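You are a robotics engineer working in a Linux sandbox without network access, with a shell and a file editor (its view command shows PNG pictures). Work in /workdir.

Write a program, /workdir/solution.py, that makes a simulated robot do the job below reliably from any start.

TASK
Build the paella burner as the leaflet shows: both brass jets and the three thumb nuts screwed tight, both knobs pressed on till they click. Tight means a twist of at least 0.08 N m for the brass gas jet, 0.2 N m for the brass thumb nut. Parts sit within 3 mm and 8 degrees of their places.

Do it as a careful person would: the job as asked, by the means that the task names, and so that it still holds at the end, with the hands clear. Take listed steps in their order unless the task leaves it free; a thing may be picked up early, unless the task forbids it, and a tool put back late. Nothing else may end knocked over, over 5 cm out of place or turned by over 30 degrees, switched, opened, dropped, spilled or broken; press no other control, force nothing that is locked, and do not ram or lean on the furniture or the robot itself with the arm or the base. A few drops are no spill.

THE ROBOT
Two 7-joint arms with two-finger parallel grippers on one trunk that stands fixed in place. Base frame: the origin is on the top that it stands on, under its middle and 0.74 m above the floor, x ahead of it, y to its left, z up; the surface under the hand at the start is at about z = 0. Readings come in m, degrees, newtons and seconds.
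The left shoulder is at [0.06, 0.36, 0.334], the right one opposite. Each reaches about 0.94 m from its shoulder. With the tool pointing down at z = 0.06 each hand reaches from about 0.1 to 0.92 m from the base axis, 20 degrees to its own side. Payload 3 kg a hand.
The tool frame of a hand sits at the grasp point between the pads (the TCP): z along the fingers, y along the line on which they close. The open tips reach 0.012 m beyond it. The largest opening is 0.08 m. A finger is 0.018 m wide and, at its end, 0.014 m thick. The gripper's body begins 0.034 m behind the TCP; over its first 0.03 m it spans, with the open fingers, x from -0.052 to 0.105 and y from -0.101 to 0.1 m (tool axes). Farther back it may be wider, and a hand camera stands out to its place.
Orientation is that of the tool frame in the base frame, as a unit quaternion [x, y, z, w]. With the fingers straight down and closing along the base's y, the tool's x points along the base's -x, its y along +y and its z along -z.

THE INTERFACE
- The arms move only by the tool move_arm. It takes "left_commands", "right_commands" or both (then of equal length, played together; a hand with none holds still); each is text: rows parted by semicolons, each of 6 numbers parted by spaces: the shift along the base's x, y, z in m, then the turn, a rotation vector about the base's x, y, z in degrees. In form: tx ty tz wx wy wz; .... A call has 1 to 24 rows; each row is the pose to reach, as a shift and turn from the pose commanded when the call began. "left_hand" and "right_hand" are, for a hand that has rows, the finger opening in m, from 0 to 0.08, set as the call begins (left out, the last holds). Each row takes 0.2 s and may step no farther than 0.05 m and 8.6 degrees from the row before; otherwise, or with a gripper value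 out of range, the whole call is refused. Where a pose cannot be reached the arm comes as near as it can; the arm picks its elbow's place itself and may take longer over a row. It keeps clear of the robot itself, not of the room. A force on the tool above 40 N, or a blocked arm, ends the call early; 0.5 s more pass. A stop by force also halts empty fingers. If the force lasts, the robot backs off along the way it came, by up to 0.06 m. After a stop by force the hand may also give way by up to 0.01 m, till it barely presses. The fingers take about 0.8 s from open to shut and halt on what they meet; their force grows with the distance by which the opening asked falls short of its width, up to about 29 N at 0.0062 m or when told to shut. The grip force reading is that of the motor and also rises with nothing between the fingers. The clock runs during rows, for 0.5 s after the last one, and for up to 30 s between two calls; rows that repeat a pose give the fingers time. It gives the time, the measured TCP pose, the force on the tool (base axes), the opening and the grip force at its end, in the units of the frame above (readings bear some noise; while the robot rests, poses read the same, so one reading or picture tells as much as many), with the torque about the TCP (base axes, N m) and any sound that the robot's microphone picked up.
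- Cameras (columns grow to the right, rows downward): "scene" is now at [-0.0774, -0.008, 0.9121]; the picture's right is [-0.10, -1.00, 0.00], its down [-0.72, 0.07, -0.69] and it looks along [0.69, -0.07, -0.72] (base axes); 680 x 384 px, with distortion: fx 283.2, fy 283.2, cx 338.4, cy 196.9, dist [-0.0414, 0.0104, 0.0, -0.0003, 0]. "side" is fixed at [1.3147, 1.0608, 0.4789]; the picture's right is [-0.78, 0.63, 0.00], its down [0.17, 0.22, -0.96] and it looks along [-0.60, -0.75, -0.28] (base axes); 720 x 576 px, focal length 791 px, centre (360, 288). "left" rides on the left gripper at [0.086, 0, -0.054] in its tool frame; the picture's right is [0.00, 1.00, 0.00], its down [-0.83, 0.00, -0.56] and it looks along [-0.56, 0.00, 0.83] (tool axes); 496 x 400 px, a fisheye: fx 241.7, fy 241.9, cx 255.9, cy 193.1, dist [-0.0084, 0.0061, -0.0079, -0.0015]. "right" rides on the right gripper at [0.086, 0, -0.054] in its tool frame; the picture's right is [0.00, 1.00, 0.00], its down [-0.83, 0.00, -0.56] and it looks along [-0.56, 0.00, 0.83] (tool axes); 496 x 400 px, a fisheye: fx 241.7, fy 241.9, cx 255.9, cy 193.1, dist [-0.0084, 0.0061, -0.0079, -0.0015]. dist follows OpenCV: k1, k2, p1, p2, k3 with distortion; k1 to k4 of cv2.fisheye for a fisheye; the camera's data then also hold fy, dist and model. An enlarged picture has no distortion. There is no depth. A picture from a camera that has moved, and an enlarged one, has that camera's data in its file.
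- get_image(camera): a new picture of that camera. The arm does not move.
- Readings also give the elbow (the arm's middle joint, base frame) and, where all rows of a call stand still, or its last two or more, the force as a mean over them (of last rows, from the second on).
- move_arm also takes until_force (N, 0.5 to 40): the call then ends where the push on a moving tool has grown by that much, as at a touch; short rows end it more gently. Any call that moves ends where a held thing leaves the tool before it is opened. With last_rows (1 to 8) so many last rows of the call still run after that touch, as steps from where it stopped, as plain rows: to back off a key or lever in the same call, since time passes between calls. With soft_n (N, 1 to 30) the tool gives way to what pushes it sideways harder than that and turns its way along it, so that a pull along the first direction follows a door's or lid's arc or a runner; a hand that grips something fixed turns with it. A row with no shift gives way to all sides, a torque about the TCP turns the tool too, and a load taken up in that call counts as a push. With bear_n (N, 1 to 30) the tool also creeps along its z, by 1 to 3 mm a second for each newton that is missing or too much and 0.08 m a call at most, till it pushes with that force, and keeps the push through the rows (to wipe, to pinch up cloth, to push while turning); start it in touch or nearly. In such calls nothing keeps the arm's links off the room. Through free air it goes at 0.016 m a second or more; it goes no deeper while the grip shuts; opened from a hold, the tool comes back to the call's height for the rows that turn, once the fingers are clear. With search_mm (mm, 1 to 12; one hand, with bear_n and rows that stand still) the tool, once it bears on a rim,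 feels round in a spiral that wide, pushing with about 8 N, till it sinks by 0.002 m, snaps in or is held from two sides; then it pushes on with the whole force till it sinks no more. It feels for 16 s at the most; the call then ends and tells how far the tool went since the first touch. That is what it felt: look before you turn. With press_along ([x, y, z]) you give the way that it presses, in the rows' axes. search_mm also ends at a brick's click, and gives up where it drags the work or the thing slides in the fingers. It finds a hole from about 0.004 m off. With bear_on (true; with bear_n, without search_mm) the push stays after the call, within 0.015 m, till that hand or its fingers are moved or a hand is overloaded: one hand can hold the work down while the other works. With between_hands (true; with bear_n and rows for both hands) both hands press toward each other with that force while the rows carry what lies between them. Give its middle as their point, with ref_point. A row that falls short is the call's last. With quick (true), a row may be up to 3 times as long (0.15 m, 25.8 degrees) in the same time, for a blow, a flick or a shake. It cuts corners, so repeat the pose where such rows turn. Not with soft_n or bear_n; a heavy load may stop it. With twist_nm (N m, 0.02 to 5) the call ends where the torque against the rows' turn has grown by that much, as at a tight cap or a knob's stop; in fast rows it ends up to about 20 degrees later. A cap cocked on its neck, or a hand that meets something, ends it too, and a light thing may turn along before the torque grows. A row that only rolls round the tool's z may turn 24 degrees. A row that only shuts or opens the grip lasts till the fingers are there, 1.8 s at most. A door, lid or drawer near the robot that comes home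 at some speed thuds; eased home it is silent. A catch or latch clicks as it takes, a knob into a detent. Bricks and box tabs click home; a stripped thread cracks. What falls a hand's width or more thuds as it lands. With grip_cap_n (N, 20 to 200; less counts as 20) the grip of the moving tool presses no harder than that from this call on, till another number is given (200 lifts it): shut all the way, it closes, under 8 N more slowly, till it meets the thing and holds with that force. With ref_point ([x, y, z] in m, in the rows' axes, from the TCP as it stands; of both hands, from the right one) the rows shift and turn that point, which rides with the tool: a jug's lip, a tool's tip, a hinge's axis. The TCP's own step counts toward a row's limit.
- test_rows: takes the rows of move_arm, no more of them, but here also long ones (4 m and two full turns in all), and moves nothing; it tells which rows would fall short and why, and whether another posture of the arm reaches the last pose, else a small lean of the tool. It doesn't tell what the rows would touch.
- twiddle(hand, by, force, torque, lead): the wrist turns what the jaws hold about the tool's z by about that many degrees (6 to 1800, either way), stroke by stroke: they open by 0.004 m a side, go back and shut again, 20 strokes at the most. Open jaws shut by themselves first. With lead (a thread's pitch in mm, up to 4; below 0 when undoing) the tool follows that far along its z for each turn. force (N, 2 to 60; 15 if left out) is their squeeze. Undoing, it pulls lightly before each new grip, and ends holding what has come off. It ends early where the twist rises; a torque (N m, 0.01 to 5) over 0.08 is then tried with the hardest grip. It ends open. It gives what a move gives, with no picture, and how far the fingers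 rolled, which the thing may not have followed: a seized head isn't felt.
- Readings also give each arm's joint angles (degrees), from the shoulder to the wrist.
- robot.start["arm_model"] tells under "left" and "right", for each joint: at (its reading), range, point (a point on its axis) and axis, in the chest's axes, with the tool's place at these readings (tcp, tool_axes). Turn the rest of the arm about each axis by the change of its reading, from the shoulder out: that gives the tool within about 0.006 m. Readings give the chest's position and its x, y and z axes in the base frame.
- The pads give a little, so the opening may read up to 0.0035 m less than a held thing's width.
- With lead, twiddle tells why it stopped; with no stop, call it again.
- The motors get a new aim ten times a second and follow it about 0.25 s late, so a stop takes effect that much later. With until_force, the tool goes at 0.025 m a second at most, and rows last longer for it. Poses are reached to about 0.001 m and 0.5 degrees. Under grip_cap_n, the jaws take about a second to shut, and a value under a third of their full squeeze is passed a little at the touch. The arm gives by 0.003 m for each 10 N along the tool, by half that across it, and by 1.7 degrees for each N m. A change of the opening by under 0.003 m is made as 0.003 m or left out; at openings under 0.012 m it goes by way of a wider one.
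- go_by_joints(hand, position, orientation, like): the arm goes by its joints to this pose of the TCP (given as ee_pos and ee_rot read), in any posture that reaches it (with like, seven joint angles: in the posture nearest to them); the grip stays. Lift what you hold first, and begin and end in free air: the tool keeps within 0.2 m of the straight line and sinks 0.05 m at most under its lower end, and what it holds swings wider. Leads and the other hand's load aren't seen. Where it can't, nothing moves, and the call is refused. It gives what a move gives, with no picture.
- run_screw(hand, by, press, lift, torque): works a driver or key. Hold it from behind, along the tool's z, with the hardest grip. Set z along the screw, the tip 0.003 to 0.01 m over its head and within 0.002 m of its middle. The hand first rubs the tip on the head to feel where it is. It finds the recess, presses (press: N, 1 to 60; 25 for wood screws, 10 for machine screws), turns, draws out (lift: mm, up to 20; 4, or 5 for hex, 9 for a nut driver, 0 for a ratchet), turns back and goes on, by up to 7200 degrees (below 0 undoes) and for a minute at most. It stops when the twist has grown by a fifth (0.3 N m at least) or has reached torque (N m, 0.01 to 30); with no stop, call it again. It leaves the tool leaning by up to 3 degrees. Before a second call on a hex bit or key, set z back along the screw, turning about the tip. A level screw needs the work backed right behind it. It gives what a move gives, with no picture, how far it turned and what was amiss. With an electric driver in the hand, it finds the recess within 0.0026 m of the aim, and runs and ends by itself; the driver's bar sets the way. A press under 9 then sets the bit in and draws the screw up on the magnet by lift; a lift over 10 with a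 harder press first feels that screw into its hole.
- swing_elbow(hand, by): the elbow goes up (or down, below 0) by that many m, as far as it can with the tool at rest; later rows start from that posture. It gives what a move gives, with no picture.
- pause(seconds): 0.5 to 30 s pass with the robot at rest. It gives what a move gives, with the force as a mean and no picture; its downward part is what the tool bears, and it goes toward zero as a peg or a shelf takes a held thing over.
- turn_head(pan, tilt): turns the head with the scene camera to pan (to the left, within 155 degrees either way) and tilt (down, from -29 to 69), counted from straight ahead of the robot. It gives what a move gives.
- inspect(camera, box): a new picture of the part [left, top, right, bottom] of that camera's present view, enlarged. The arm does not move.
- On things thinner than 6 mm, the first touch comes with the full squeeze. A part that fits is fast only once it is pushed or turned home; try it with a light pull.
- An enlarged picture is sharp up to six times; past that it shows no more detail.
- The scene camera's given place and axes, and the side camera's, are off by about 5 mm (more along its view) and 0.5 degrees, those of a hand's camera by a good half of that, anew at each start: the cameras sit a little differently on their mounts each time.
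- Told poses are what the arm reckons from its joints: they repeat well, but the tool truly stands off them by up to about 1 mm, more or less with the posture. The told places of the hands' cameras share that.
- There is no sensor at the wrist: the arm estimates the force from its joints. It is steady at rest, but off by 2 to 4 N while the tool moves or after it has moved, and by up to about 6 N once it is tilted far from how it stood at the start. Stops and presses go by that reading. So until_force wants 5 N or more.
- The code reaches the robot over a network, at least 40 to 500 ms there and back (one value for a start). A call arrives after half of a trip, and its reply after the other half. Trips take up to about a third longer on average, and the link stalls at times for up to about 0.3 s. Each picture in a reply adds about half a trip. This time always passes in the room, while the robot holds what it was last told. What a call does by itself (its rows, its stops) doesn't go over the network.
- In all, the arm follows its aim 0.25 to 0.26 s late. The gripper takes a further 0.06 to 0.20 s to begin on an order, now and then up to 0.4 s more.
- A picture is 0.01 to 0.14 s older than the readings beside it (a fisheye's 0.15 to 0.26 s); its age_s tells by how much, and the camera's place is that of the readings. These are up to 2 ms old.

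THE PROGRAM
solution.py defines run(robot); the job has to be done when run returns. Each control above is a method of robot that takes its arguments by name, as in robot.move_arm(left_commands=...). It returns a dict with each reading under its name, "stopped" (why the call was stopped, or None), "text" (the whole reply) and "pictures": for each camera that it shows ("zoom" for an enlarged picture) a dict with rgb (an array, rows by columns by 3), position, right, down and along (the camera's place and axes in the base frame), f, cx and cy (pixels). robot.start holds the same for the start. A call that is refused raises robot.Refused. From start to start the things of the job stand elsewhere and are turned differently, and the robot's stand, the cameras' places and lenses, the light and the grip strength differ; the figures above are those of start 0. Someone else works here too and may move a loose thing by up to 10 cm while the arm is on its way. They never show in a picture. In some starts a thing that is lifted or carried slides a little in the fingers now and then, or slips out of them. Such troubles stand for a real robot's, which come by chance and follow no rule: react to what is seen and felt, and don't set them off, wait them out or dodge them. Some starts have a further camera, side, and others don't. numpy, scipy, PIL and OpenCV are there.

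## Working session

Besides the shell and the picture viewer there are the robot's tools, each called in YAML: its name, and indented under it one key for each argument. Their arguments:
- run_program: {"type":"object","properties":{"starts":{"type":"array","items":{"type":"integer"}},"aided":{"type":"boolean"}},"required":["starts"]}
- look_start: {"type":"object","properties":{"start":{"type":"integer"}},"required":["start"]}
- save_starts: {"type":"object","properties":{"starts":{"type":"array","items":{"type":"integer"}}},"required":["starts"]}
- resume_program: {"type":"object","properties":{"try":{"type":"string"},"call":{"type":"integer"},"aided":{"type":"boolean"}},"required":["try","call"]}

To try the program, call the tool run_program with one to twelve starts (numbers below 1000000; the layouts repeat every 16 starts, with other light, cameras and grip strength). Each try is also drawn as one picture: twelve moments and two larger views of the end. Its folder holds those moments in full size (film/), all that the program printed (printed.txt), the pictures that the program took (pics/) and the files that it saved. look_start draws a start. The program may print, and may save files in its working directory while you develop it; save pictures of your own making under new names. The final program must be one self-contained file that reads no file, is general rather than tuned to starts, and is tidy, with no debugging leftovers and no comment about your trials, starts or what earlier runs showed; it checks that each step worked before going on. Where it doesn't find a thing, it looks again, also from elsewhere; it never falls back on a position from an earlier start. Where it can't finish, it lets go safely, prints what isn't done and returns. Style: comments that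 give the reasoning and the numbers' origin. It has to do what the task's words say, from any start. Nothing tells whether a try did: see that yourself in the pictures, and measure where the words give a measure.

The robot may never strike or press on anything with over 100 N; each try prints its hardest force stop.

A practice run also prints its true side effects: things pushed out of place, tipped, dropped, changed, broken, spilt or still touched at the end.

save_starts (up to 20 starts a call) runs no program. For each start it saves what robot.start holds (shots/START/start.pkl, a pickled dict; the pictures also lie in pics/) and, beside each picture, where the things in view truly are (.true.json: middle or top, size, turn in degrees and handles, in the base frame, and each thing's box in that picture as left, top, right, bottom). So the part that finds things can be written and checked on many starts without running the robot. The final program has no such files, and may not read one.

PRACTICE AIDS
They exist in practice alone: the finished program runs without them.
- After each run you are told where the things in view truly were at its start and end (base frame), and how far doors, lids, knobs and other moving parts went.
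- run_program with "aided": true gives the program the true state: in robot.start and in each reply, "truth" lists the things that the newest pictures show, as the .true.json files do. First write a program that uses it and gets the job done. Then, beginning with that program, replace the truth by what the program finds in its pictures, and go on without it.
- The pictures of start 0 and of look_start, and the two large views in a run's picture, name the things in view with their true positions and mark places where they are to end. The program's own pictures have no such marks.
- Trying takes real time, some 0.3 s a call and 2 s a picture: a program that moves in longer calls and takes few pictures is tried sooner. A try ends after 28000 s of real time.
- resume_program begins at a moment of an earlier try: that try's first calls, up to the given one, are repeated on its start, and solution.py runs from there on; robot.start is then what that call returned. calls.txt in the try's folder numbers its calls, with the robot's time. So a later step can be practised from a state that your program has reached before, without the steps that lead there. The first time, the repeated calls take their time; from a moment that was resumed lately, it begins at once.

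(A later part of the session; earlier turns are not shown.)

run_program:
  starts: [2,3,4,5]

```text
start 2: the program ran to its end; ended at 1522 s after 786 calls; force stops 0; side effects: none; picture: runs/025_start2/film.png
truly, at the start (base frame, m): paella burner base middle [0.561, 0.027, 0.045], turned 90.0 degrees; air collar middle [0.657, -0.26, 0.022], turned 90.0 degrees; small burner ring middle [0.506, -0.286, 0.019], turned -30.0 degrees; air collar middle [0.657, -0.195, 0.022], turned 90.0 degrees; large burner ring middle [0.506, -0.284, 0.019], turned 30.0 degrees; iron pan rest middle [0.597, 0.276, 0.022], turned 90.0 degrees; wind guard middle [0.539, 0.297, 0.039], turned 90.0 degrees; iron pan rest middle [0.597, 0.398, 0.022], turned 90.0 degrees; wind guard middle [0.484, 0.297, 0.039], turned 90.0 degrees; iron pan rest middle [0.657, 0.276, 0.022], turned 90.0 degrees; wind guard middle [0.429, 0.297, 0.039], turned 90.0 degrees; brass gas jet middle [0.657, -0.375, 0.014], turned 90.0 degrees; red gas knob middle [0.657, 0.365, 0.015], turned 90.0 degrees; brass gas jet middle [0.657, -0.32, 0.014], turned 90.0 degrees; red gas knob middle [0.657, 0.427, 0.015], turned 90.0 degrees; brass thumb nut middle [0.543, 0.427, 0.012], turned 90.0 degrees
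truly, at the end (base frame, m): paella burner base middle [0.56, 0.027, 0.045], turned 90.0 degrees; air collar middle [0.609, 0.071, 0.028], turned 178.0 degrees; small burner ring middle [0.536, 0.025, 0.05], turned -30.0 degrees; air collar middle [0.568, 0.007, 0.028], turned 94.0 degrees; large burner ring middle [0.536, 0.029, 0.05], turned 30.0 degrees; iron pan rest middle [0.44, 0.026, 0.083], turned -180.0 degrees; wind guard middle [0.654, 0.027, 0.045], turned -90.0 degrees; iron pan rest middle [0.579, 0.107, 0.083], turned 60.0 degrees; wind guard middle [0.472, 0.131, 0.045], turned 30.0 degrees; iron pan rest middle [0.58, -0.054, 0.083], turned -60.0 degrees; wind guard middle [0.472, -0.079, 0.045], turned 150.0 degrees; brass gas jet middle [0.568, 0.007, 0.027], turned 80.0 degrees; red gas knob middle [0.707, 0.062, 0.047], turned 70.0 degrees; brass gas jet middle [0.609, 0.071, 0.027], turned 164.0 degrees; red gas knob middle [0.707, -0.008, 0.047], turned 32.0 degrees; brass thumb nut middle [0.593, 0.132, 0.085], turned -89.0 degrees
1465s] pick knob left seat 1 merit 8.8 (657.20 364.25 18.80) yaw 0.14 lean (-0.06 -0.43) -> (705.65 61.48 54.29) yaw -19.67 lean (0.01 0.02)
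[760 1473s]   fit#430 measure_loose/pick/fetch knob [760] (656.45 364.47 3.91) yaw 0.14 lean (-0.12 -0.30) q 0.71
[760 1473s]   fit#432 measure_loose/pick/fetch knob [757, 760] (656.48 364.46 3.92) yaw 0.14 lean (-0.11 -0.41) q 0.7
[764 1481s] picked w 30.7 (-0.40 0.00 -18.18) yaw 0.14 lean (0.01 -0.18) q [11.8, 36.7, -11.6, 115.2, 14.6, 29.1, -10.3] grip 36.8
[764 1481s] == checkpoint held
[769 1488s]   fit#449 (16 of 20) measure_held knob [768, 769] (-0.28 0.05 -18.16) yaw 0.16 lean (-0.04 -0.03) q 0.76
[769 1488s]   fit#453 measure_base/line_up/insert/advance base [768, 769] (532.03 25.68 -0.09) yaw 0.36 lean (-0.00 0.00) q 0.94
[771 1495s] move_arm left {'until_force': 6} (706.60 61.20 55.40) yaw -19.92 lean (-0.02 -0.11) w 30.7 F [-0.7, 0.7, -0.5] T [-0.17, 0.02, 0.24] ["stopped in row 11 (left hand): the force on the tool changed by as much as was asked; the commanded pose now lies on the row's line, as far along as the tool got"]
gap 0.9437649086821622 [ 0.54 -0.41]
[772 1497s] == checkpoint secure
[775 1499s]   fit#454 measure_base/secure/advance base [774, 775] (530.66 28.57 0.16) yaw -0.54 lean (0.03 -0.01) q 0.86
[775 1499s]   fit#456 (1 of 4) secure knob [774, 775] (705.66 61.50 37.80) yaw -20.54 lean (-0.30 -0.24) q 0.76
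check knob gap 1.2 misfit 0.8 q 0.76
[778 1507s] move_arm left {'until_force': 20} (705.20 61.80 70.90) yaw -19.34 lean (0.00 0.00) w 0.0 F [-0.1, 0.6, 1.5] T [-0.13, 0.11, 0.15] ["stopped in row 15 (left hand): the force on the tool changed by as much as was asked; the commanded pose now lies on the row's line, as far along as the tool got"]
[780 1513s] move_arm left {'until_force': 30} (704.90 61.50 70.00) yaw -19.34 lean (0.06 0.34) w 0.0 F [0.1, 0.3, 3.2] T [-0.06, 0.17, 0.06] ['heard: snap', "stopped in row 19 (left hand): the force on the tool changed by as much as was asked; the commanded pose now lies on the row's line, as far along as the tool got"]
[781 1514s] == checkpoint secure
[784 1516s]   fit#459 measure_base/secure/advance base [783, 784] (530.40 29.24 0.42) yaw -0.72 lean (0.01 -0.02) q 0.85
[784 1516s]   fit#460 (0 of 4) secure knob [783, 784] (705.60 61.91 36.57) yaw -20.73 lean (-0.32 -0.15) q 0.75
check knob gap -0.3 misfit 0.9 q 0.75
[786 1522s] parked left [-2.7, 10.5, -13.7, 116.6, 3.1, 53.3, -63.1]
The burner is built.
[786 1522s] real time 2097 cpu 65 views 132

start 3: the program ran to its end; ended at 1399 s after 841 calls; force stops 0; side effects: none; picture: runs/025_start3/film.png
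truly, at the start (base frame, m): paella burner base middle [0.548, -0.074, 0.045], turned 90.0 degrees; air collar middle [0.657, -0.36, 0.022], turned 90.0 degrees; small burner ring middle [0.506, -0.386, 0.019], turned -30.0 degrees; air collar middle [0.657, -0.295, 0.022], turned 90.0 degrees; large burner ring middle [0.506, -0.384, 0.019], turned 30.0 degrees; iron pan rest middle [0.597, 0.176, 0.022], turned 90.0 degrees; wind guard middle [0.539, 0.197, 0.039], turned 90.0 degrees; iron pan rest middle [0.597, 0.298, 0.022], turned 90.0 degrees; wind guard middle [0.484, 0.197, 0.039], turned 90.0 degrees; iron pan rest middle [0.657, 0.176, 0.022], turned 90.0 degrees; wind guard middle [0.429, 0.197, 0.039], turned 90.0 degrees; brass gas jet middle [0.657, -0.475, 0.014], turned 90.0 degrees; red gas knob middle [0.657, 0.265, 0.015], turned 90.0 degrees; brass gas jet middle [0.657, -0.42, 0.014], turned 90.0 degrees; red gas knob middle [0.657, 0.327, 0.015], turned 90.0 degrees; brass thumb nut middle [0.543, 0.327, 0.012], turned 90.0 degrees
truly, at the end (base frame, m): paella burner base middle [0.547, -0.074, 0.045], turned 90.0 degrees; air collar middle [0.555, -0.094, 0.028], turned 176.0 degrees; small burner ring middle [0.523, -0.075, 0.05], turned -30.0 degrees; air collar middle [0.596, -0.03, 0.028], turned -180.0 degrees; large burner ring middle [0.522, -0.073, 0.05], turned 30.0 degrees; iron pan rest middle [0.566, 0.007, 0.083], turned 61.0 degrees; wind guard middle [0.641, -0.074, 0.045], turned -90.0 degrees; iron pan rest middle [0.566, -0.155, 0.083], turned -60.0 degrees; wind guard middle [0.46, -0.179, 0.045], turned 150.0 degrees; iron pan rest middle [0.427, -0.074, 0.083], turned -180.0 degrees; wind guard middle [0.46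, 0.031, 0.045], turned 30.0 degrees; brass gas jet middle [0.555, -0.094, 0.027], turned 81.0 degrees; red gas knob middle [0.694, -0.039, 0.047], turned 100.0 degrees; brass gas jet middle [0.596, -0.03, 0.027], turned -120.0 degrees; red gas knob middle [0.694, -0.109, 0.047], turned 42.0 degrees; brass thumb nut middle [0.581, 0.032, 0.085], turned 130.0 degrees
 knob right seat 0 merit 7.7 (503.37 236.09 21.08) yaw 50.04 lean (0.08 -0.02) -> (693.79 -108.52 54.02) yaw 20.04 lean (-0.00 0.02)
[815 1357s]   fit#493 measure_loose/pick/fetch knob [815] (502.99 236.19 3.89) yaw -19.96 lean (0.37 -0.07) q 0.72
[815 1357s]   fit#495 measure_loose/pick/fetch knob [812, 815] (502.98 236.16 3.94) yaw -19.96 lean (0.39 -0.15) q 0.71
[819 1363s] picked w 29.5 (1.08 -0.01 -18.17) yaw -69.76 lean (-0.02 -0.20) q [53.8, 57.2, -0.6, 74.2, 1.0, 48.4, 3.0] grip 25.0
[819 1363s] == checkpoint held
[824 1372s]   fit#500 (4 of 20) measure_held knob [823, 824] (1.08 0.04 -19.18) yaw -69.79 lean (-0.51 -0.38) q 0.7
[824 1372s]   fit#516 measure_base/line_up/insert/advance base [823, 824] (519.51 -73.54 -0.38) yaw -0.02 lean (0.00 0.01) q 0.96
[826 1378s] move_arm right {'until_force': 6} (693.20 -109.10 56.80) yaw 19.70 lean (0.26 0.51) w 29.1 F [0.4, 0.9, 1.8] T [-0.2, 0.1, 0.11] ["stopped in row 11 (right hand): the force on the tool changed by as much as was asked; the commanded pose now lies on the row's line, as far along as the tool got"]
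gap 1.6246495655580517 [0.51 0.03]
[827 1378s] == checkpoint secure
[830 1380s]   fit#517 measure_base/secure/advance base [829, 830] (518.62 -77.03 -0.40) yaw 1.27 lean (-0.03 0.01) q 0.81
[830 1380s]   fit#518 (0 of 4) secure knob [829, 830] (693.62 -108.46 37.75) yaw -48.73 lean (-0.43 -0.49) q 0.75
check knob gap 1.8 misfit 0.5 q 0.75
[833 1387s] move_arm right {'until_force': 20} (693.20 -108.80 70.40) yaw 20.15 lean (0.23 0.04) w 0.0 F [0.8, -2.1, 1.5] T [0.09, 0.32, 0.01] ["stopped in row 15 (right hand): the force on the tool changed by as much as was asked; the commanded pose now lies on the row's line, as far along as the tool got"]
[835 1392s] move_arm right {'until_force': 30} (692.80 -108.30 69.50) yaw 20.17 lean (0.23 0.04) w 0.0 F [-0.4, -2.5, 1.2] T [0.16, 0.27, -0.11] ['heard: snap', "stopped in row 19 (right hand): the force on the tool changed by as much as was asked; the commanded pose now lies on the row's line, as far along as the tool got"]
[836 1393s] == checkpoint secure
[839 1395s]   fit#522 measure_base/secure/advance base [838, 839] (517.55 -77.93 0.13) yaw 1.52 lean (-0.01 -0.01) q 0.8
[839 1395s]   fit#523 (0 of 4) secure knob [838, 839] (693.34 -108.63 36.30) yaw -48.48 lean (-0.35 -0.56) q 0.74
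check knob gap -0.3 misfit 1.0 q 0.74
[841 1399s] parked right [1.6, 10.7, -18.4, 116.7, 4.6, 53.1, -64.4]
The burner is built.
[841 1399s] real time 1886 cpu 73 views 140

start 4: the program ran to its end; ended at 1564 s after 805 calls; force stops 0; side effects: none; picture: runs/025_start4/film.png
truly, at the start (base frame, m): paella burner base middle [0.535, -0.07, 0.045], turned 90.0 degrees; air collar middle [0.657, -0.36, 0.022], turned 90.0 degrees; small burner ring middle [0.506, -0.386, 0.019], turned -30.0 degrees; air collar middle [0.657, -0.295, 0.022], turned 90.0 degrees; large burner ring middle [0.506, -0.384, 0.019], turned 30.0 degrees; iron pan rest middle [0.573, 0.182, 0.022], turned 91.0 degrees; wind guard middle [0.514, 0.202, 0.039], turned 91.0 degrees; iron pan rest middle [0.571, 0.304, 0.022], turned 91.0 degrees; wind guard middle [0.459, 0.201, 0.039], turned 91.0 degrees; iron pan rest middle [0.633, 0.182, 0.022], turned 91.0 degrees; wind guard middle [0.404, 0.201, 0.039], turned 91.0 degrees; brass gas jet middle [0.657, -0.475, 0.014], turned 90.0 degrees; red gas knob middle [0.632, 0.271, 0.015], turned 91.0 degrees; brass gas jet middle [0.657, -0.42, 0.014], turned 90.0 degrees; red gas knob middle [0.631, 0.333, 0.015], turned 91.0 degrees; brass thumb nut middle [0.517, 0.332, 0.012], turned 91.0 degrees
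truly, at the end (base frame, m): paella burner base middle [0.534, -0.07, 0.045], turned 90.0 degrees; air collar middle [0.542, -0.09, 0.028], turned 180.0 degrees; small burner ring middle [0.511, -0.071, 0.05], turned -31.0 degrees; air collar middle [0.584, -0.026, 0.028], turned 180.0 degrees; large burner ring middle [0.51, -0.068, 0.05], turned 30.0 degrees; iron pan rest middle [0.415, -0.07, 0.083], turned 180.0 degrees; wind guard middle [0.629, -0.071, 0.045], turned -90.0 degrees; iron pan rest middle [0.554, 0.01, 0.083], turned 60.0 degrees; wind guard middle [0.446, -0.175, 0.045], turned 150.0 degrees; iron pan rest middle [0.554, -0.15, 0.083], turned -60.0 degrees; wind guard middle [0.447, 0.035, 0.045], turned 30.0 degrees; brass gas jet middle [0.542, -0.09, 0.027], turned 80.0 degrees; red gas knob middle [0.681, -0.105, 0.047], turned 80.0 degrees; brass gas jet middle [0.584, -0.026, 0.027], turned -120.0 degrees; red gas knob middle [0.682, -0.035, 0.047], turned 70.0 degrees; brass thumb nut middle [0.569, 0.036, 0.085], turned 120.0 degrees
#547 measure_base/secure/advance base [771, 772] (507.05 -70.17 -0.49) yaw -0.12 lean (0.01 0.03) q 0.92
[772 1499s]   fit#548 (0 of 4) secure knob [771, 772] (681.23 -105.60 35.35) yaw -10.12 lean (0.18 -0.09) q 0.67
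check knob gap -0.5 misfit 0.5 q 0.67
[772 1499s] == checkpoint fetch knob
[775 1505s] pick knob left seat 1 merit 8.8 (631.83 332.95 19.37) yaw -0.03 lean (-0.02 -0.12) -> (681.15 -35.54 53.84) yaw -20.12 lean (0.01 0.03)
[778 1513s]   fit#555 measure_loose/pick/fetch knob [778] (631.33 333.34 3.41) yaw -0.03 lean (-0.17 -0.19) q 0.64
[778 1513s]   fit#557 measure_loose/pick/fetch knob [775, 778] (631.31 333.34 3.48) yaw -0.03 lean (-0.17 -0.30) q 0.64
[782 1520s] picked w 30.5 (0.30 -0.02 -18.13) yaw -0.26 lean (-0.05 0.05) q [20.0, 34.7, -15.9, 120.6, 20.3, 26.8, -11.1] grip 43.8
[782 1520s] == checkpoint held
[788 1530s]   fit#566 (8 of 20) measure_held knob [787, 788] (0.01 0.07 -17.94) yaw -0.27 lean (-0.28 1.09) q 0.72
[788 1530s]   fit#578 measure_base/line_up/insert/advance base [787, 788] (506.96 -70.39 -0.53) yaw -0.09 lean (-0.02 0.02) q 0.88
gap 1.1770846715674779 [ 0.55 -0.41]
[791 1538s] == checkpoint secure
[794 1540s]   fit#579 measure_base/secure/advance base [793, 794] (506.61 -70.82 0.18) yaw -0.02 lean (-0.00 -0.01) q 0.9
[794 1540s]   fit#581 (1 of 4) secure knob [793, 794] (681.26 -36.26 37.38) yaw -20.02 lean (-0.28 -0.09) q 0.71
check knob gap 0.8 misfit 0.8 q 0.71
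[797 1549s] move_arm left {'until_force': 20} (681.40 -36.10 70.70) yaw -20.04 lean (0.13 0.09) w 0.0 F [-1.4, -1.4, 1.6] T [0.27, -0.12, 0.04] ["stopped in row 15 (left hand): the force on the tool changed by as much as was asked; the commanded pose now lies on the row's line, as far along as the tool got"]
[799 1554s] move_arm left {'until_force': 30} (680.80 -36.40 69.60) yaw -20.15 lean (0.13 0.09) w 0.0 F [-2.6, 0.1, 0.6] T [0.2, -0.2, -0.14] ['heard: snap', "stopped in row 18 (left hand): the force on the tool changed by as much as was asked; the commanded pose now lies on the row's line, as far along as the tool got"]
[800 1556s] == checkpoint secure
[803 1558s]   fit#584 measure_base/secure/advance base [802, 803] (506.67 -70.54 -0.01) yaw -0.02 lean (0.00 -0.00) q 0.92
[803 1558s]   fit#585 (0 of 4) secure knob [802, 803] (681.23 -35.82 35.97) yaw -20.02 lean (-0.24 -0.12) q 0.67
check knob gap -0.4 misfit 0.7 q 0.67
[805 1564s] parked left [2.2, 10.9, -18.9, 116.2, 4.7, 53.8, -64.1]
The burner is built.
[805 1564s] real time 2092 cpu 90 views 141

start 5: the program ran to its end; ended at 1928 s after 999 calls; force stops 0; side effects: none; picture: runs/025_start5/film.png
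truly, at the start (base frame, m): paella burner base middle [0.542, -0.075, 0.045], turned 93.0 degrees; air collar middle [0.657, -0.36, 0.022], turned 90.0 degrees; small burner ring middle [0.506, -0.386, 0.019], turned -30.0 degrees; air collar middle [0.657, -0.295, 0.022], turned 90.0 degrees; large burner ring middle [0.506, -0.384, 0.019], turned 30.0 degrees; iron pan rest middle [0.59, 0.189, 0.022], turned 91.0 degrees; wind guard middle [0.532, 0.209, 0.039], turned 91.0 degrees; iron pan rest middle [0.588, 0.311, 0.022], turned 91.0 degrees; wind guard middle [0.477, 0.208, 0.039], turned 91.0 degrees; iron pan rest middle [0.65, 0.19, 0.022], turned 91.0 degrees; wind guard middle [0.422, 0.207, 0.039], turned 91.0 degrees; brass gas jet middle [0.657, -0.475, 0.014], turned 90.0 degrees; red gas knob middle [0.648, 0.279, 0.015], turned 91.0 degrees; brass gas jet middle [0.657, -0.42, 0.014], turned 90.0 degrees; red gas knob middle [0.647, 0.341, 0.015], turned 91.0 degrees; brass thumb nut middle [0.533, 0.339, 0.012], turned 91.0 degrees
truly, at the end (base frame, m): paella burner base middle [0.542, -0.075, 0.045], turned 93.0 degrees; air collar middle [0.551, -0.094, 0.028], turned 180.0 degrees; small burner ring middle [0.518, -0.078, 0.05], turned -27.0 degrees; air collar middle [0.589, -0.028, 0.028], turned -180.0 degrees; large burner ring middle [0.518, -0.074, 0.05], turned 33.0 degrees; iron pan rest middle [0.422, -0.081, 0.083], turned -177.0 degrees; wind guard middle [0.636, -0.071, 0.045], turned -87.0 degrees; iron pan rest middle [0.557, 0.006, 0.083], turned 63.0 degrees; wind guard middle [0.459, -0.184, 0.045], turned 153.0 degrees; iron pan rest middle [0.565, -0.154, 0.083], turned -57.0 degrees; wind guard middle [0.449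, 0.026, 0.045], turned 33.0 degrees; brass gas jet middle [0.55, -0.094, 0.027], turned 80.0 degrees; red gas knob middle [0.687, -0.033, 0.047], turned 82.0 degrees; brass gas jet middle [0.589, -0.028, 0.027], turned -120.0 degrees; red gas knob middle [0.69, -0.102, 0.047], turned 51.0 degrees; brass thumb nut middle [0.393, -0.082, 0.085], turned -147.0 degrees
3s] pick knob left seat 1 merit 8.8 (649.75 278.99 18.60) yaw -7.14 lean (-0.12 -0.47) -> (686.70 -32.51 53.94) yaw -16.98 lean (0.00 0.02)
[973 1881s]   fit#881 measure_loose/pick/fetch knob [973] (648.57 279.39 4.04) yaw 2.86 lean (-0.32 -0.50) q 0.67
[973 1881s]   fit#883 measure_loose/pick/fetch knob [970, 973] (648.82 279.35 3.79) yaw 2.86 lean (-0.31 -0.53) q 0.65
[977 1888s] picked w 30.3 (-0.28 -0.01 -17.71) yaw 9.97 lean (-0.03 -0.20) q [15.8, 36.0, -7.6, 116.0, 9.8, 28.2, -6.1] grip 30.4
[977 1888s] == checkpoint held
[982 1896s]   fit#885 (1 of 20) measure_held knob [981, 982] (-0.38 -0.04 -17.95) yaw 9.97 lean (0.16 0.10) q 0.69
[982 1896s]   fit#904 measure_base/line_up/insert/advance base [981, 982] (514.58 -76.10 -0.25) yaw 2.90 lean (-0.00 0.01) q 0.93
[984 1902s] move_arm left {'until_force': 6} (687.00 -32.30 54.90) yaw -16.91 lean (-0.11 0.02) w 30.3 F [-0.7, -0.2, 1.3] T [0.04, -0.11, 0.14] ["stopped in row 12 (left hand): the force on the tool changed by as much as was asked; the commanded pose now lies on the row's line, as far along as the tool got"]
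gap 0.8319269094015738 [0.04 0.06]
[985 1904s] == checkpoint secure
[988 1906s]   fit#905 measure_base/secure/advance base [987, 988] (514.43 -76.14 -0.28) yaw 2.92 lean (-0.00 0.01) q 0.88
[988 1906s]   fit#907 (1 of 4) secure knob [987, 988] (686.27 -32.18 37.27) yaw -7.08 lean (-0.30 -0.22) q 0.74
check knob gap 1.2 misfit 0.4 q 0.74
[991 1913s] move_arm left {'until_force': 20} (687.30 -32.90 70.60) yaw -17.25 lean (-0.11 0.02) w 0.0 F [-1.9, 0.1, 0.6] T [0.1, -0.1, 0.05] ["stopped in row 16 (left hand): the force on the tool changed by as much as was asked; the commanded pose now lies on the row's line, as far along as the tool got"]
[993 1919s] move_arm left {'until_force': 30} (687.00 -32.50 69.50) yaw -17.25 lean (-0.11 0.02) w 0.0 F [-0.2, 0.0, 1.4] T [0.07, -0.01, 0.06] ['heard: snap', "stopped in row 19 (left hand): the force on the tool changed by as much as was asked; the commanded pose now lies on the row's line, as far along as the tool got"]
[994 1920s] == checkpoint secure
[997 1922s]   fit#910 measure_base/secure/advance base [996, 997] (514.33 -76.42 -0.19) yaw 2.93 lean (0.00 0.01) q 0.83
[997 1922s]   fit#911 (0 of 4) secure knob [996, 997] (686.53 -32.49 36.22) yaw -7.07 lean (-0.32 -0.41) q 0.71
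check knob gap 0.0 misfit 0.2 q 0.71
[999 1928s] parked left [-3.9, 10.6, -12.4, 116.3, 2.8, 53.4, -62.5]
The burner is built.
[999 1928s] real time 2830 cpu 131 views 189
```

```bash
cd /workdir; ls; ls runs | tail -20; wc -l src/*.py; cat src/mk.sh; cat dev/log.sh; nproc
```

```text
__pycache__
dev
pics
runs
shots
solution.py
src
src_v1
start0
010_start1
010_start2
011_start1
012_start1
013_start1
014_start1
015_start1
016_start1
017_start1
018_start1
019_start1
020_start1
021_start1
022_start1
023_start1
024_start1
025_start2
025_start3
025_start4
025_start5
  284 src/a_shapes.py
  246 src/b_vision.py
  156 src/c_arm.py
  657 src/d_job.py
  100 src/z_debug.py
 1443 total
#!/bin/bash
# mk.sh 'extra python'  -> development build;  mk.sh final -> the program alone
cd /workdir/src
if [ "$1" = final ]; then cat a_shapes.py b_vision.py c_arm.py d_job.py > ../solution.py
else { cat a_shapes.py b_vision.py c_arm.py d_job.py z_debug.py; echo "$1"; } > ../solution.py; fi
python3 -m py_compile ../solution.py && wc -l ../solution.py
#!/bin/bash
# log.sh RUN [lines]: the printed log without plain moves
f=$(ls -d /workdir/runs/$1* | head -1)/printed.txt
sed 's/move_arm //; s/; the commanded pose[^]]*//' $f | grep -Ev '^\[[0-9]+ [0-9]+s\] (left|right) \{.*\[\]$' | grep -v 'measure_loose/pick' | cut -c1-${W:-190}
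2
```

```bash
cd /workdir; cat src/a_shapes.py
```

```text
"""Builds the paella burner in the leaflet's order, guided by the two hand cameras.

Every thing has a mesh whose edges are fitted to enlarged pictures. Just before a part goes in,
it and the base are measured in the same pictures, so the errors of arm and camera cancel. It is
then lowered by touch, and looked at again once the hand has let go.

Lengths are in mm and angles in degrees; only Arm talks to the robot, in metres. A pose is a 4 x 4
matrix. A hand's frame has its origin at the TCP, z up the fingers, y along the line on which they
close and x pointing away from the camera.
"""
import functools
from dataclasses import dataclass

import cv2
import numpy as np
from numpy.linalg import inv, norm
from scipy.spatial import ConvexHull, cKDTree
from scipy.spatial.transform import Rotation


# ---------------------------------------------------------------------------------------- poses

def turn(vector):
    return Rotation.from_rotvec(vector, degrees=True).as_matrix()


def rotvec(matrix):
    return Rotation.from_matrix(matrix[:3, :3]).as_rotvec(degrees=True)


def frame(at=(0, 0, 0), yaw=0, lean=(0, 0, 0)):
    """The pose that is turned by yaw about the vertical, then leant by a rotation vector."""
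    pose = np.eye(4)
    pose[:3, :3] = turn(lean) @ turn((0, 0, yaw))
    pose[:3, 3] = at
    return pose


def lean_of(pose):
    axis = np.cross((0, 0, 1), pose[:3, 2])
    size = norm(axis)
    return axis / size * np.degrees(np.arctan2(size, pose[2, 2])) if size > 1e-9 else np.zeros(3)


def yaw_of(pose):
    upright = turn(-lean_of(pose)) @ pose[:3, :3]
    return np.degrees(np.arctan2(upright[1, 0], upright[0, 0]))


def raised(pose, height):
    return frame((0, 0, height)) @ pose


def apply(pose, points):
    return points @ pose[:3, :3].T + pose[:3, 3]


def polar(radius, angle, z=0):
    return np.array([radius * np.cos(np.radians(angle)), radius * np.sin(np.radians(angle)), z])


def wrap(angle):
    return (angle + 180) % 360 - 180


# --------------------------------------------------------------------------------------- meshes

def loft(loops, closed=False):
    """The solid (corners, triangles) skinned over loops of equal length; closed makes a ring."""
    loops = np.asarray(loops, float)
    m, n = loops.shape[:2]
    i, j = np.mgrid[:m if closed else m - 1, :n].reshape(2, -1)
    a, b = i * n + j, i * n + (j + 1) % n
    c, d = (b + n) % (m * n), (a + n) % (m * n)
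    corners, faces = loops.reshape(-1, 3), np.r_[np.c_[a, b, c], np.c_[a, c, d]]
    if not closed:
        k, last, hub = np.arange(n), (m - 1) * n, np.full(n, m * n)
        corners = np.r_[corners, loops[[0, -1]].mean(1)]
        faces = np.r_[faces, np.c_[hub, (k + 1) % n, k],
                      np.c_[hub + 1, last + k, last + (k + 1) % n]]
    outward = np.linalg.det(corners[faces]).sum() > 0
    return corners, faces if outward else faces[:, ::-1]


def lathe(profile, at=(0, 0, 0), sides=28, closed=False):
    """A solid of revolution from (radius, z) pairs."""
    angles = np.arange(sides) * 360 / sides
    return loft([[polar(r, a, z) + at for a in angles] for r, z in profile], closed)


def oblong(half_x, half_y, z, at=(0, 0, 0), yaw=0):
    loop = [(half_x, half_y, z), (-half_x, half_y, z), (-half_x, -half_y, z), (half_x, -half_y, z)]
    return apply(frame(at, yaw), np.array(loop))


def block(half_x, half_y, bottom, top, at=(0, 0, 0), yaw=0):
    return loft([oblong(half_x, half_y, z, at, yaw) for z in (bottom, top)])


class Shape:
    """A triangle mesh. slack is the share by which its apparent width may be off."""

    def __init__(self, solids, slack=0.001):
        starts = np.cumsum([0] + [len(corners) for corners, _ in solids])
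        self.corners = np.concatenate([corners for corners, _ in solids])
        self.faces = np.concatenate([faces + start for (_, faces), start in zip(solids, starts)])
        self.slack = slack
        low, high = self.corners.min(0), self.corners.max(0)
        self.middle = (low + high) / 2
        self.radius = norm(self.corners - self.middle, axis=1).max()
        triangles = self.corners[self.faces]
        self.centres = triangles.mean(1)
        self.areas = np.cross(triangles[:, 1] - triangles[:, 0], triangles[:, 2] - triangles[:, 0])
        # The solids are closed, so sorting lists every edge twice in a row, once for each face.
        pairs = np.sort(self.faces[:, [0, 1, 1, 2, 2, 0]].reshape(-1, 2), axis=1)
        order = np.lexsort(pairs.T)
        self.edges, self.sides = pairs[order][::2], (order // 3).reshape(-1, 2)
        normals = self.areas / norm(self.areas, axis=1, keepdims=True)
        # Facets that meet at under 28 degrees stand for a smooth surface and show no line.
        self.sharp = normals[self.sides].prod(1).sum(1) < np.cos(np.radians(28))

    def cloud(self):
        """Points about 3 mm apart along all edges, for keeping clear of the shape."""
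        points = np.concatenate([np.linspace(a, b, int(norm(b - a) / 2) + 2)
                                 for a, b in self.corners[self.edges]])
        points = points[np.argsort(-points[:, 2])]
        return points[np.unique(np.round(points / 3), axis=0, return_index=True)[1]]

    def facing(self, eye):
        return ((eye - self.centres) * self.areas).sum(1)


# -------------------------------------------------------------------------------------- the kit
# The kit's sizes were measured in enlarged pictures, to about 0.2 mm. The base's frame lies on
# the table under the middle of the disc, with x toward the valve box.

STUDS = ((40, -30), (88, 30))           # radius and bearing, of the small and the large ring
POSTS = (300, 60, 180)                  # bearings, at radius 122
GUARDS = (0, 120, 240)                  # bearings, at radius 135, with pins 33 degrees each way
SPINDLES = ((174, -35), (174, 35))


def base_shape():
    rim = [polar(145.9, a) for a in np.linspace(24.5, 335.5, 80)]
    rim = np.array(rim + [(160, -60.5, 0), (160, 60.5, 0)])
    solids = [loft([rim, rim + (0, 0, 8), 0.986 * rim + (0, 0, 10)])]
    # The valve box is 52 x 130 x 36.4, with its edges rounded by 4.
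    arc = np.linspace(0, 90, 5)
    hubs = oblong(22, 60.8, 0, (173.9, 0, 0))
    levels = [(4, 0)] + [(0.1 + 3.9 * np.cos(a), 32.4 + 4 * np.sin(a)) for a in np.radians(arc)]
    solids.append(loft([[hub + polar(r, 90 * k + a, z) for k, hub in enumerate(hubs) for a in arc]
                        for r, z in levels]))
    for spot in SPINDLES:
        solids.append(lathe([(3.45, 36.4), (3.45, 46.2), (2.35, 48.4)], (*spot, 0), 20))
    for radius, bearing in STUDS:
        at = polar(radius, bearing)
        solids.append(lathe([(11.5, 10), (11.5, 16.15), (10.65, 17)], at))
        solids.append(lathe([(2.9, 17), (2.9, 24.9), (2, 26)], at, 20))
        socket = [(9.85, 10), (9.85, 46.5), (9.35, 47), (6.95, 47), (5.7, 45.8), (5.7, 33)]
        solids += [lathe(socket, polar(radius, bearing + a)) for a in (120, 240)]
    for bearing in POSTS:
        at = polar(122, bearing)
        solids.append(lathe([(10.9, 10), (10.9, 64), (9.9, 65)], at))
        solids.append(block(5.5, 5.5, 65, 76.4, at, bearing))
        solids.append(lathe([(3, 76.4), (3, 87.4), (2, 89)], at, 20))
    for bearing in GUARDS:
        pin = [(3, 10), (3, 27.3), (1.4, 30)]
        solids += [lathe(pin, polar(135, bearing + a), 20) for a in (-33, 33)]
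    return Shape(solids, slack=0.0003)


def ring_shapes(radius, ports):
    """The ring, the same without its ports, and its feet alone. x points to the spigot."""
    section = [(radius + x, 21 + z) for x, z, _ in (polar(8.9, a) for a in range(0, 360, 18))]
    tube = [lathe(section, sides=72, closed=True)]
    feet = [lathe([(10.8, 0), (11.65, 0.9), (11.65, 13)], (radius, 0, 0)),
            lathe([(15, 13), (15, 25), (14, 26)], (radius, 0, 0))]
    for bearing in (120, 240):
        feet.append(lathe([(4.8, 0), (4.8, 12)], polar(radius, bearing), 16))
        feet.append(lathe([(8.6, 12), (8.6, 16)], polar(radius, bearing), 16))
    dots = [lathe([(1.15, 29.8), (1.15, 30)], polar(radius, 360 * k / ports), 8)
            for k in range(ports)]
    return Shape(tube + feet + dots), Shape(tube + feet), Shape(feet)


def rest_shape():
    """The origin lies under the square hole, and x points to the tall block."""
    head = loft([oblong(h, h, z) for h, z in ((6.4, 0), (11.75, 0), (11.75, 11.6), (6.4, 11.6))],
                closed=True)
    sections = ((11.75, 11.75, 11.4), (37.6, 37.6, 11.4), (40, 39.9, 35.4), (65.6, 69.6, 35.4))
    arm = loft([[(foot, -5.8, 0), (foot, 5.8, 0), (top, 5.8, z), (top, -5.8, z)]
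                for foot, top, z in sections])
    return Shape([head, arm], slack=0.003)


def guard_shape():
    """The origin lies under the middle of the plate, and x points to its convex side."""
    hub = np.array((-135, 0, 0))
    section = ((133.45, 0), (136.55, 0), (136.55, 70), (133.45, 70))
    plate = loft([[polar(r, a, z) + hub for r, z in section] for a in np.linspace(-30.6, 30.6, 25)])
    tube = [(3.65, 0), (7.15, 0), (7.15, 29.2), (3.65, 29.2)]
    return Shape([plate] + [lathe(tube, polar(135, a) + hub, closed=True) for a in (-33, 33)])


# Jet, nut and knob have flutes 6 % deep: they get their mean radius, and slack for the rest.
JET_SHAPE = Shape([lathe([(7.3, 0), (7.35, 13.8), (2.95, 20), (0.9, 20), (0.9, 19)])], slack=0.02)
NUT_SHAPE = Shape([lathe([(8, 0), (8, 3.5), (11.6, 3.5), (12.6, 4.7), (12.6, 13.8), (11.5, 15),
                          (4.15, 15), (3.33, 14.2), (3.33, 8)], sides=36)], slack=0.003)
KNOB_SHAPE = Shape([lathe([(15.9, 0), (14.9, 19), (12.7, 21)], sides=36)], slack=0.008)
COLLAR_SHAPE = Shape([lathe([(12.5, 0), (16, 0), (16.5, 0.5), (16.5, 36.5), (16, 37), (13.5, 37),
                             (12.5, 36)], sides=36, closed=True)], slack=0.002)
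BASE_SHAPE = base_shape()


@dataclass(eq=False)
class Grasp:
    pose: np.ndarray        # of the hand, in the part's frame
    width: float            # between the pads
    firm: bool = True       # good for fitting the part, not just for moving it aside

    @property
    def wide(self):
        return self.width + 8


@dataclass(eq=False)
class Kind:
    name: str
    shape: Shape
    colour: str
    seats: list             # where such parts end, in the base's frame
    entry: float            # height over the seat at which the part is clear of the base
    grasps: list
    symmetry: int = 360     # a turn by this much about its axis changes nothing
    catch: float = 0        # height over the seat at which a thread or a clip takes it
    screws: bool = False
    feet: tuple = ((0, 0, 0),)      # the points that have to meet something on the base
    rough: Shape = None     # the shape without fine detail, for a first fit
    key: Shape = None       # the little that tells the yaw of a nearly round part

    @property
    def round(self):
        return self.symmetry < 360


def all_round(height, width):
    return [Grasp(frame((0, 0, height), yaw), width) for yaw in range(0, 360, 10)]


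def both_ways(at, yaw, width, firm=True):
    return [Grasp(frame(at, yaw + half), width, firm) for half in (0, 180)]


def ring_kind(name, stud, ports):
    radius, bearing = stud
    shape, rough, key = ring_shapes(radius, ports)
    # The boss over the spigot has the only upright walls, which keep the ring from drooping.
    return Kind(name, shape, 'dark', [frame((0, 0, 35), bearing)], 12,
                both_ways((radius, 0, 26.5), 90, 30),
                feet=[polar(radius, a) for a in (0, 120, 240)], rough=rough, key=key)


# In the leaflet's order.
KINDS = (
    Kind('jet', JET_SHAPE, 'brass', [frame(polar(r, a, 17)) for r, a in STUDS], 9,
         all_round(16, 14.5), symmetry=10, catch=3, screws=True),
    Kind('air collar', COLLAR_SHAPE, 'steel', [frame(polar(r, a, 10)) for r, a in STUDS], 27,
         all_round(34, 33), symmetry=90),
    ring_kind('small ring', STUDS[0], 28),
    ring_kind('large ring', STUDS[1], 61),
    # Held by its head, with the block away from the camera, a rest hides neither hole nor post.
    # Held by the block's top it could pivot, but there the palm clears a guard that stands near.
    Kind('pan rest', rest_shape(), 'dark', [frame(polar(122, a, 66), a + 180) for a in POSTS], 23,
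         [Grasp(frame((0, 0, 14.5)), 23.5)] + both_ways((52, 0, 38.5), 0, 12, firm=False)
         + both_ways((54.6, 0, 38.5), 90, 30, firm=False)),
    Kind('thumb nut', NUT_SHAPE, 'brass', [frame(polar(122, a, 77.5)) for a in POSTS], 12,
         all_round(16.5, 24), symmetry=10, catch=5.5, screws=True),
    Kind('wind guard', guard_shape(), 'steel', [frame(polar(135, a, 10), a) for a in GUARDS], 20,
         [grasp for a in (0, -5, 5) for grasp in both_ways(polar(135, a, 64) - (135, 0, 0), a + 90, 3)],
         feet=[polar(135, a) - (135, 0, 0) for a in (-33, 33)]),
    Kind('knob', KNOB_SHAPE, 'red', [frame((*spot, 36.4)) for spot in SPINDLES], 12,
         all_round(18, 30.5), symmetry=10, catch=1.5),
)
```

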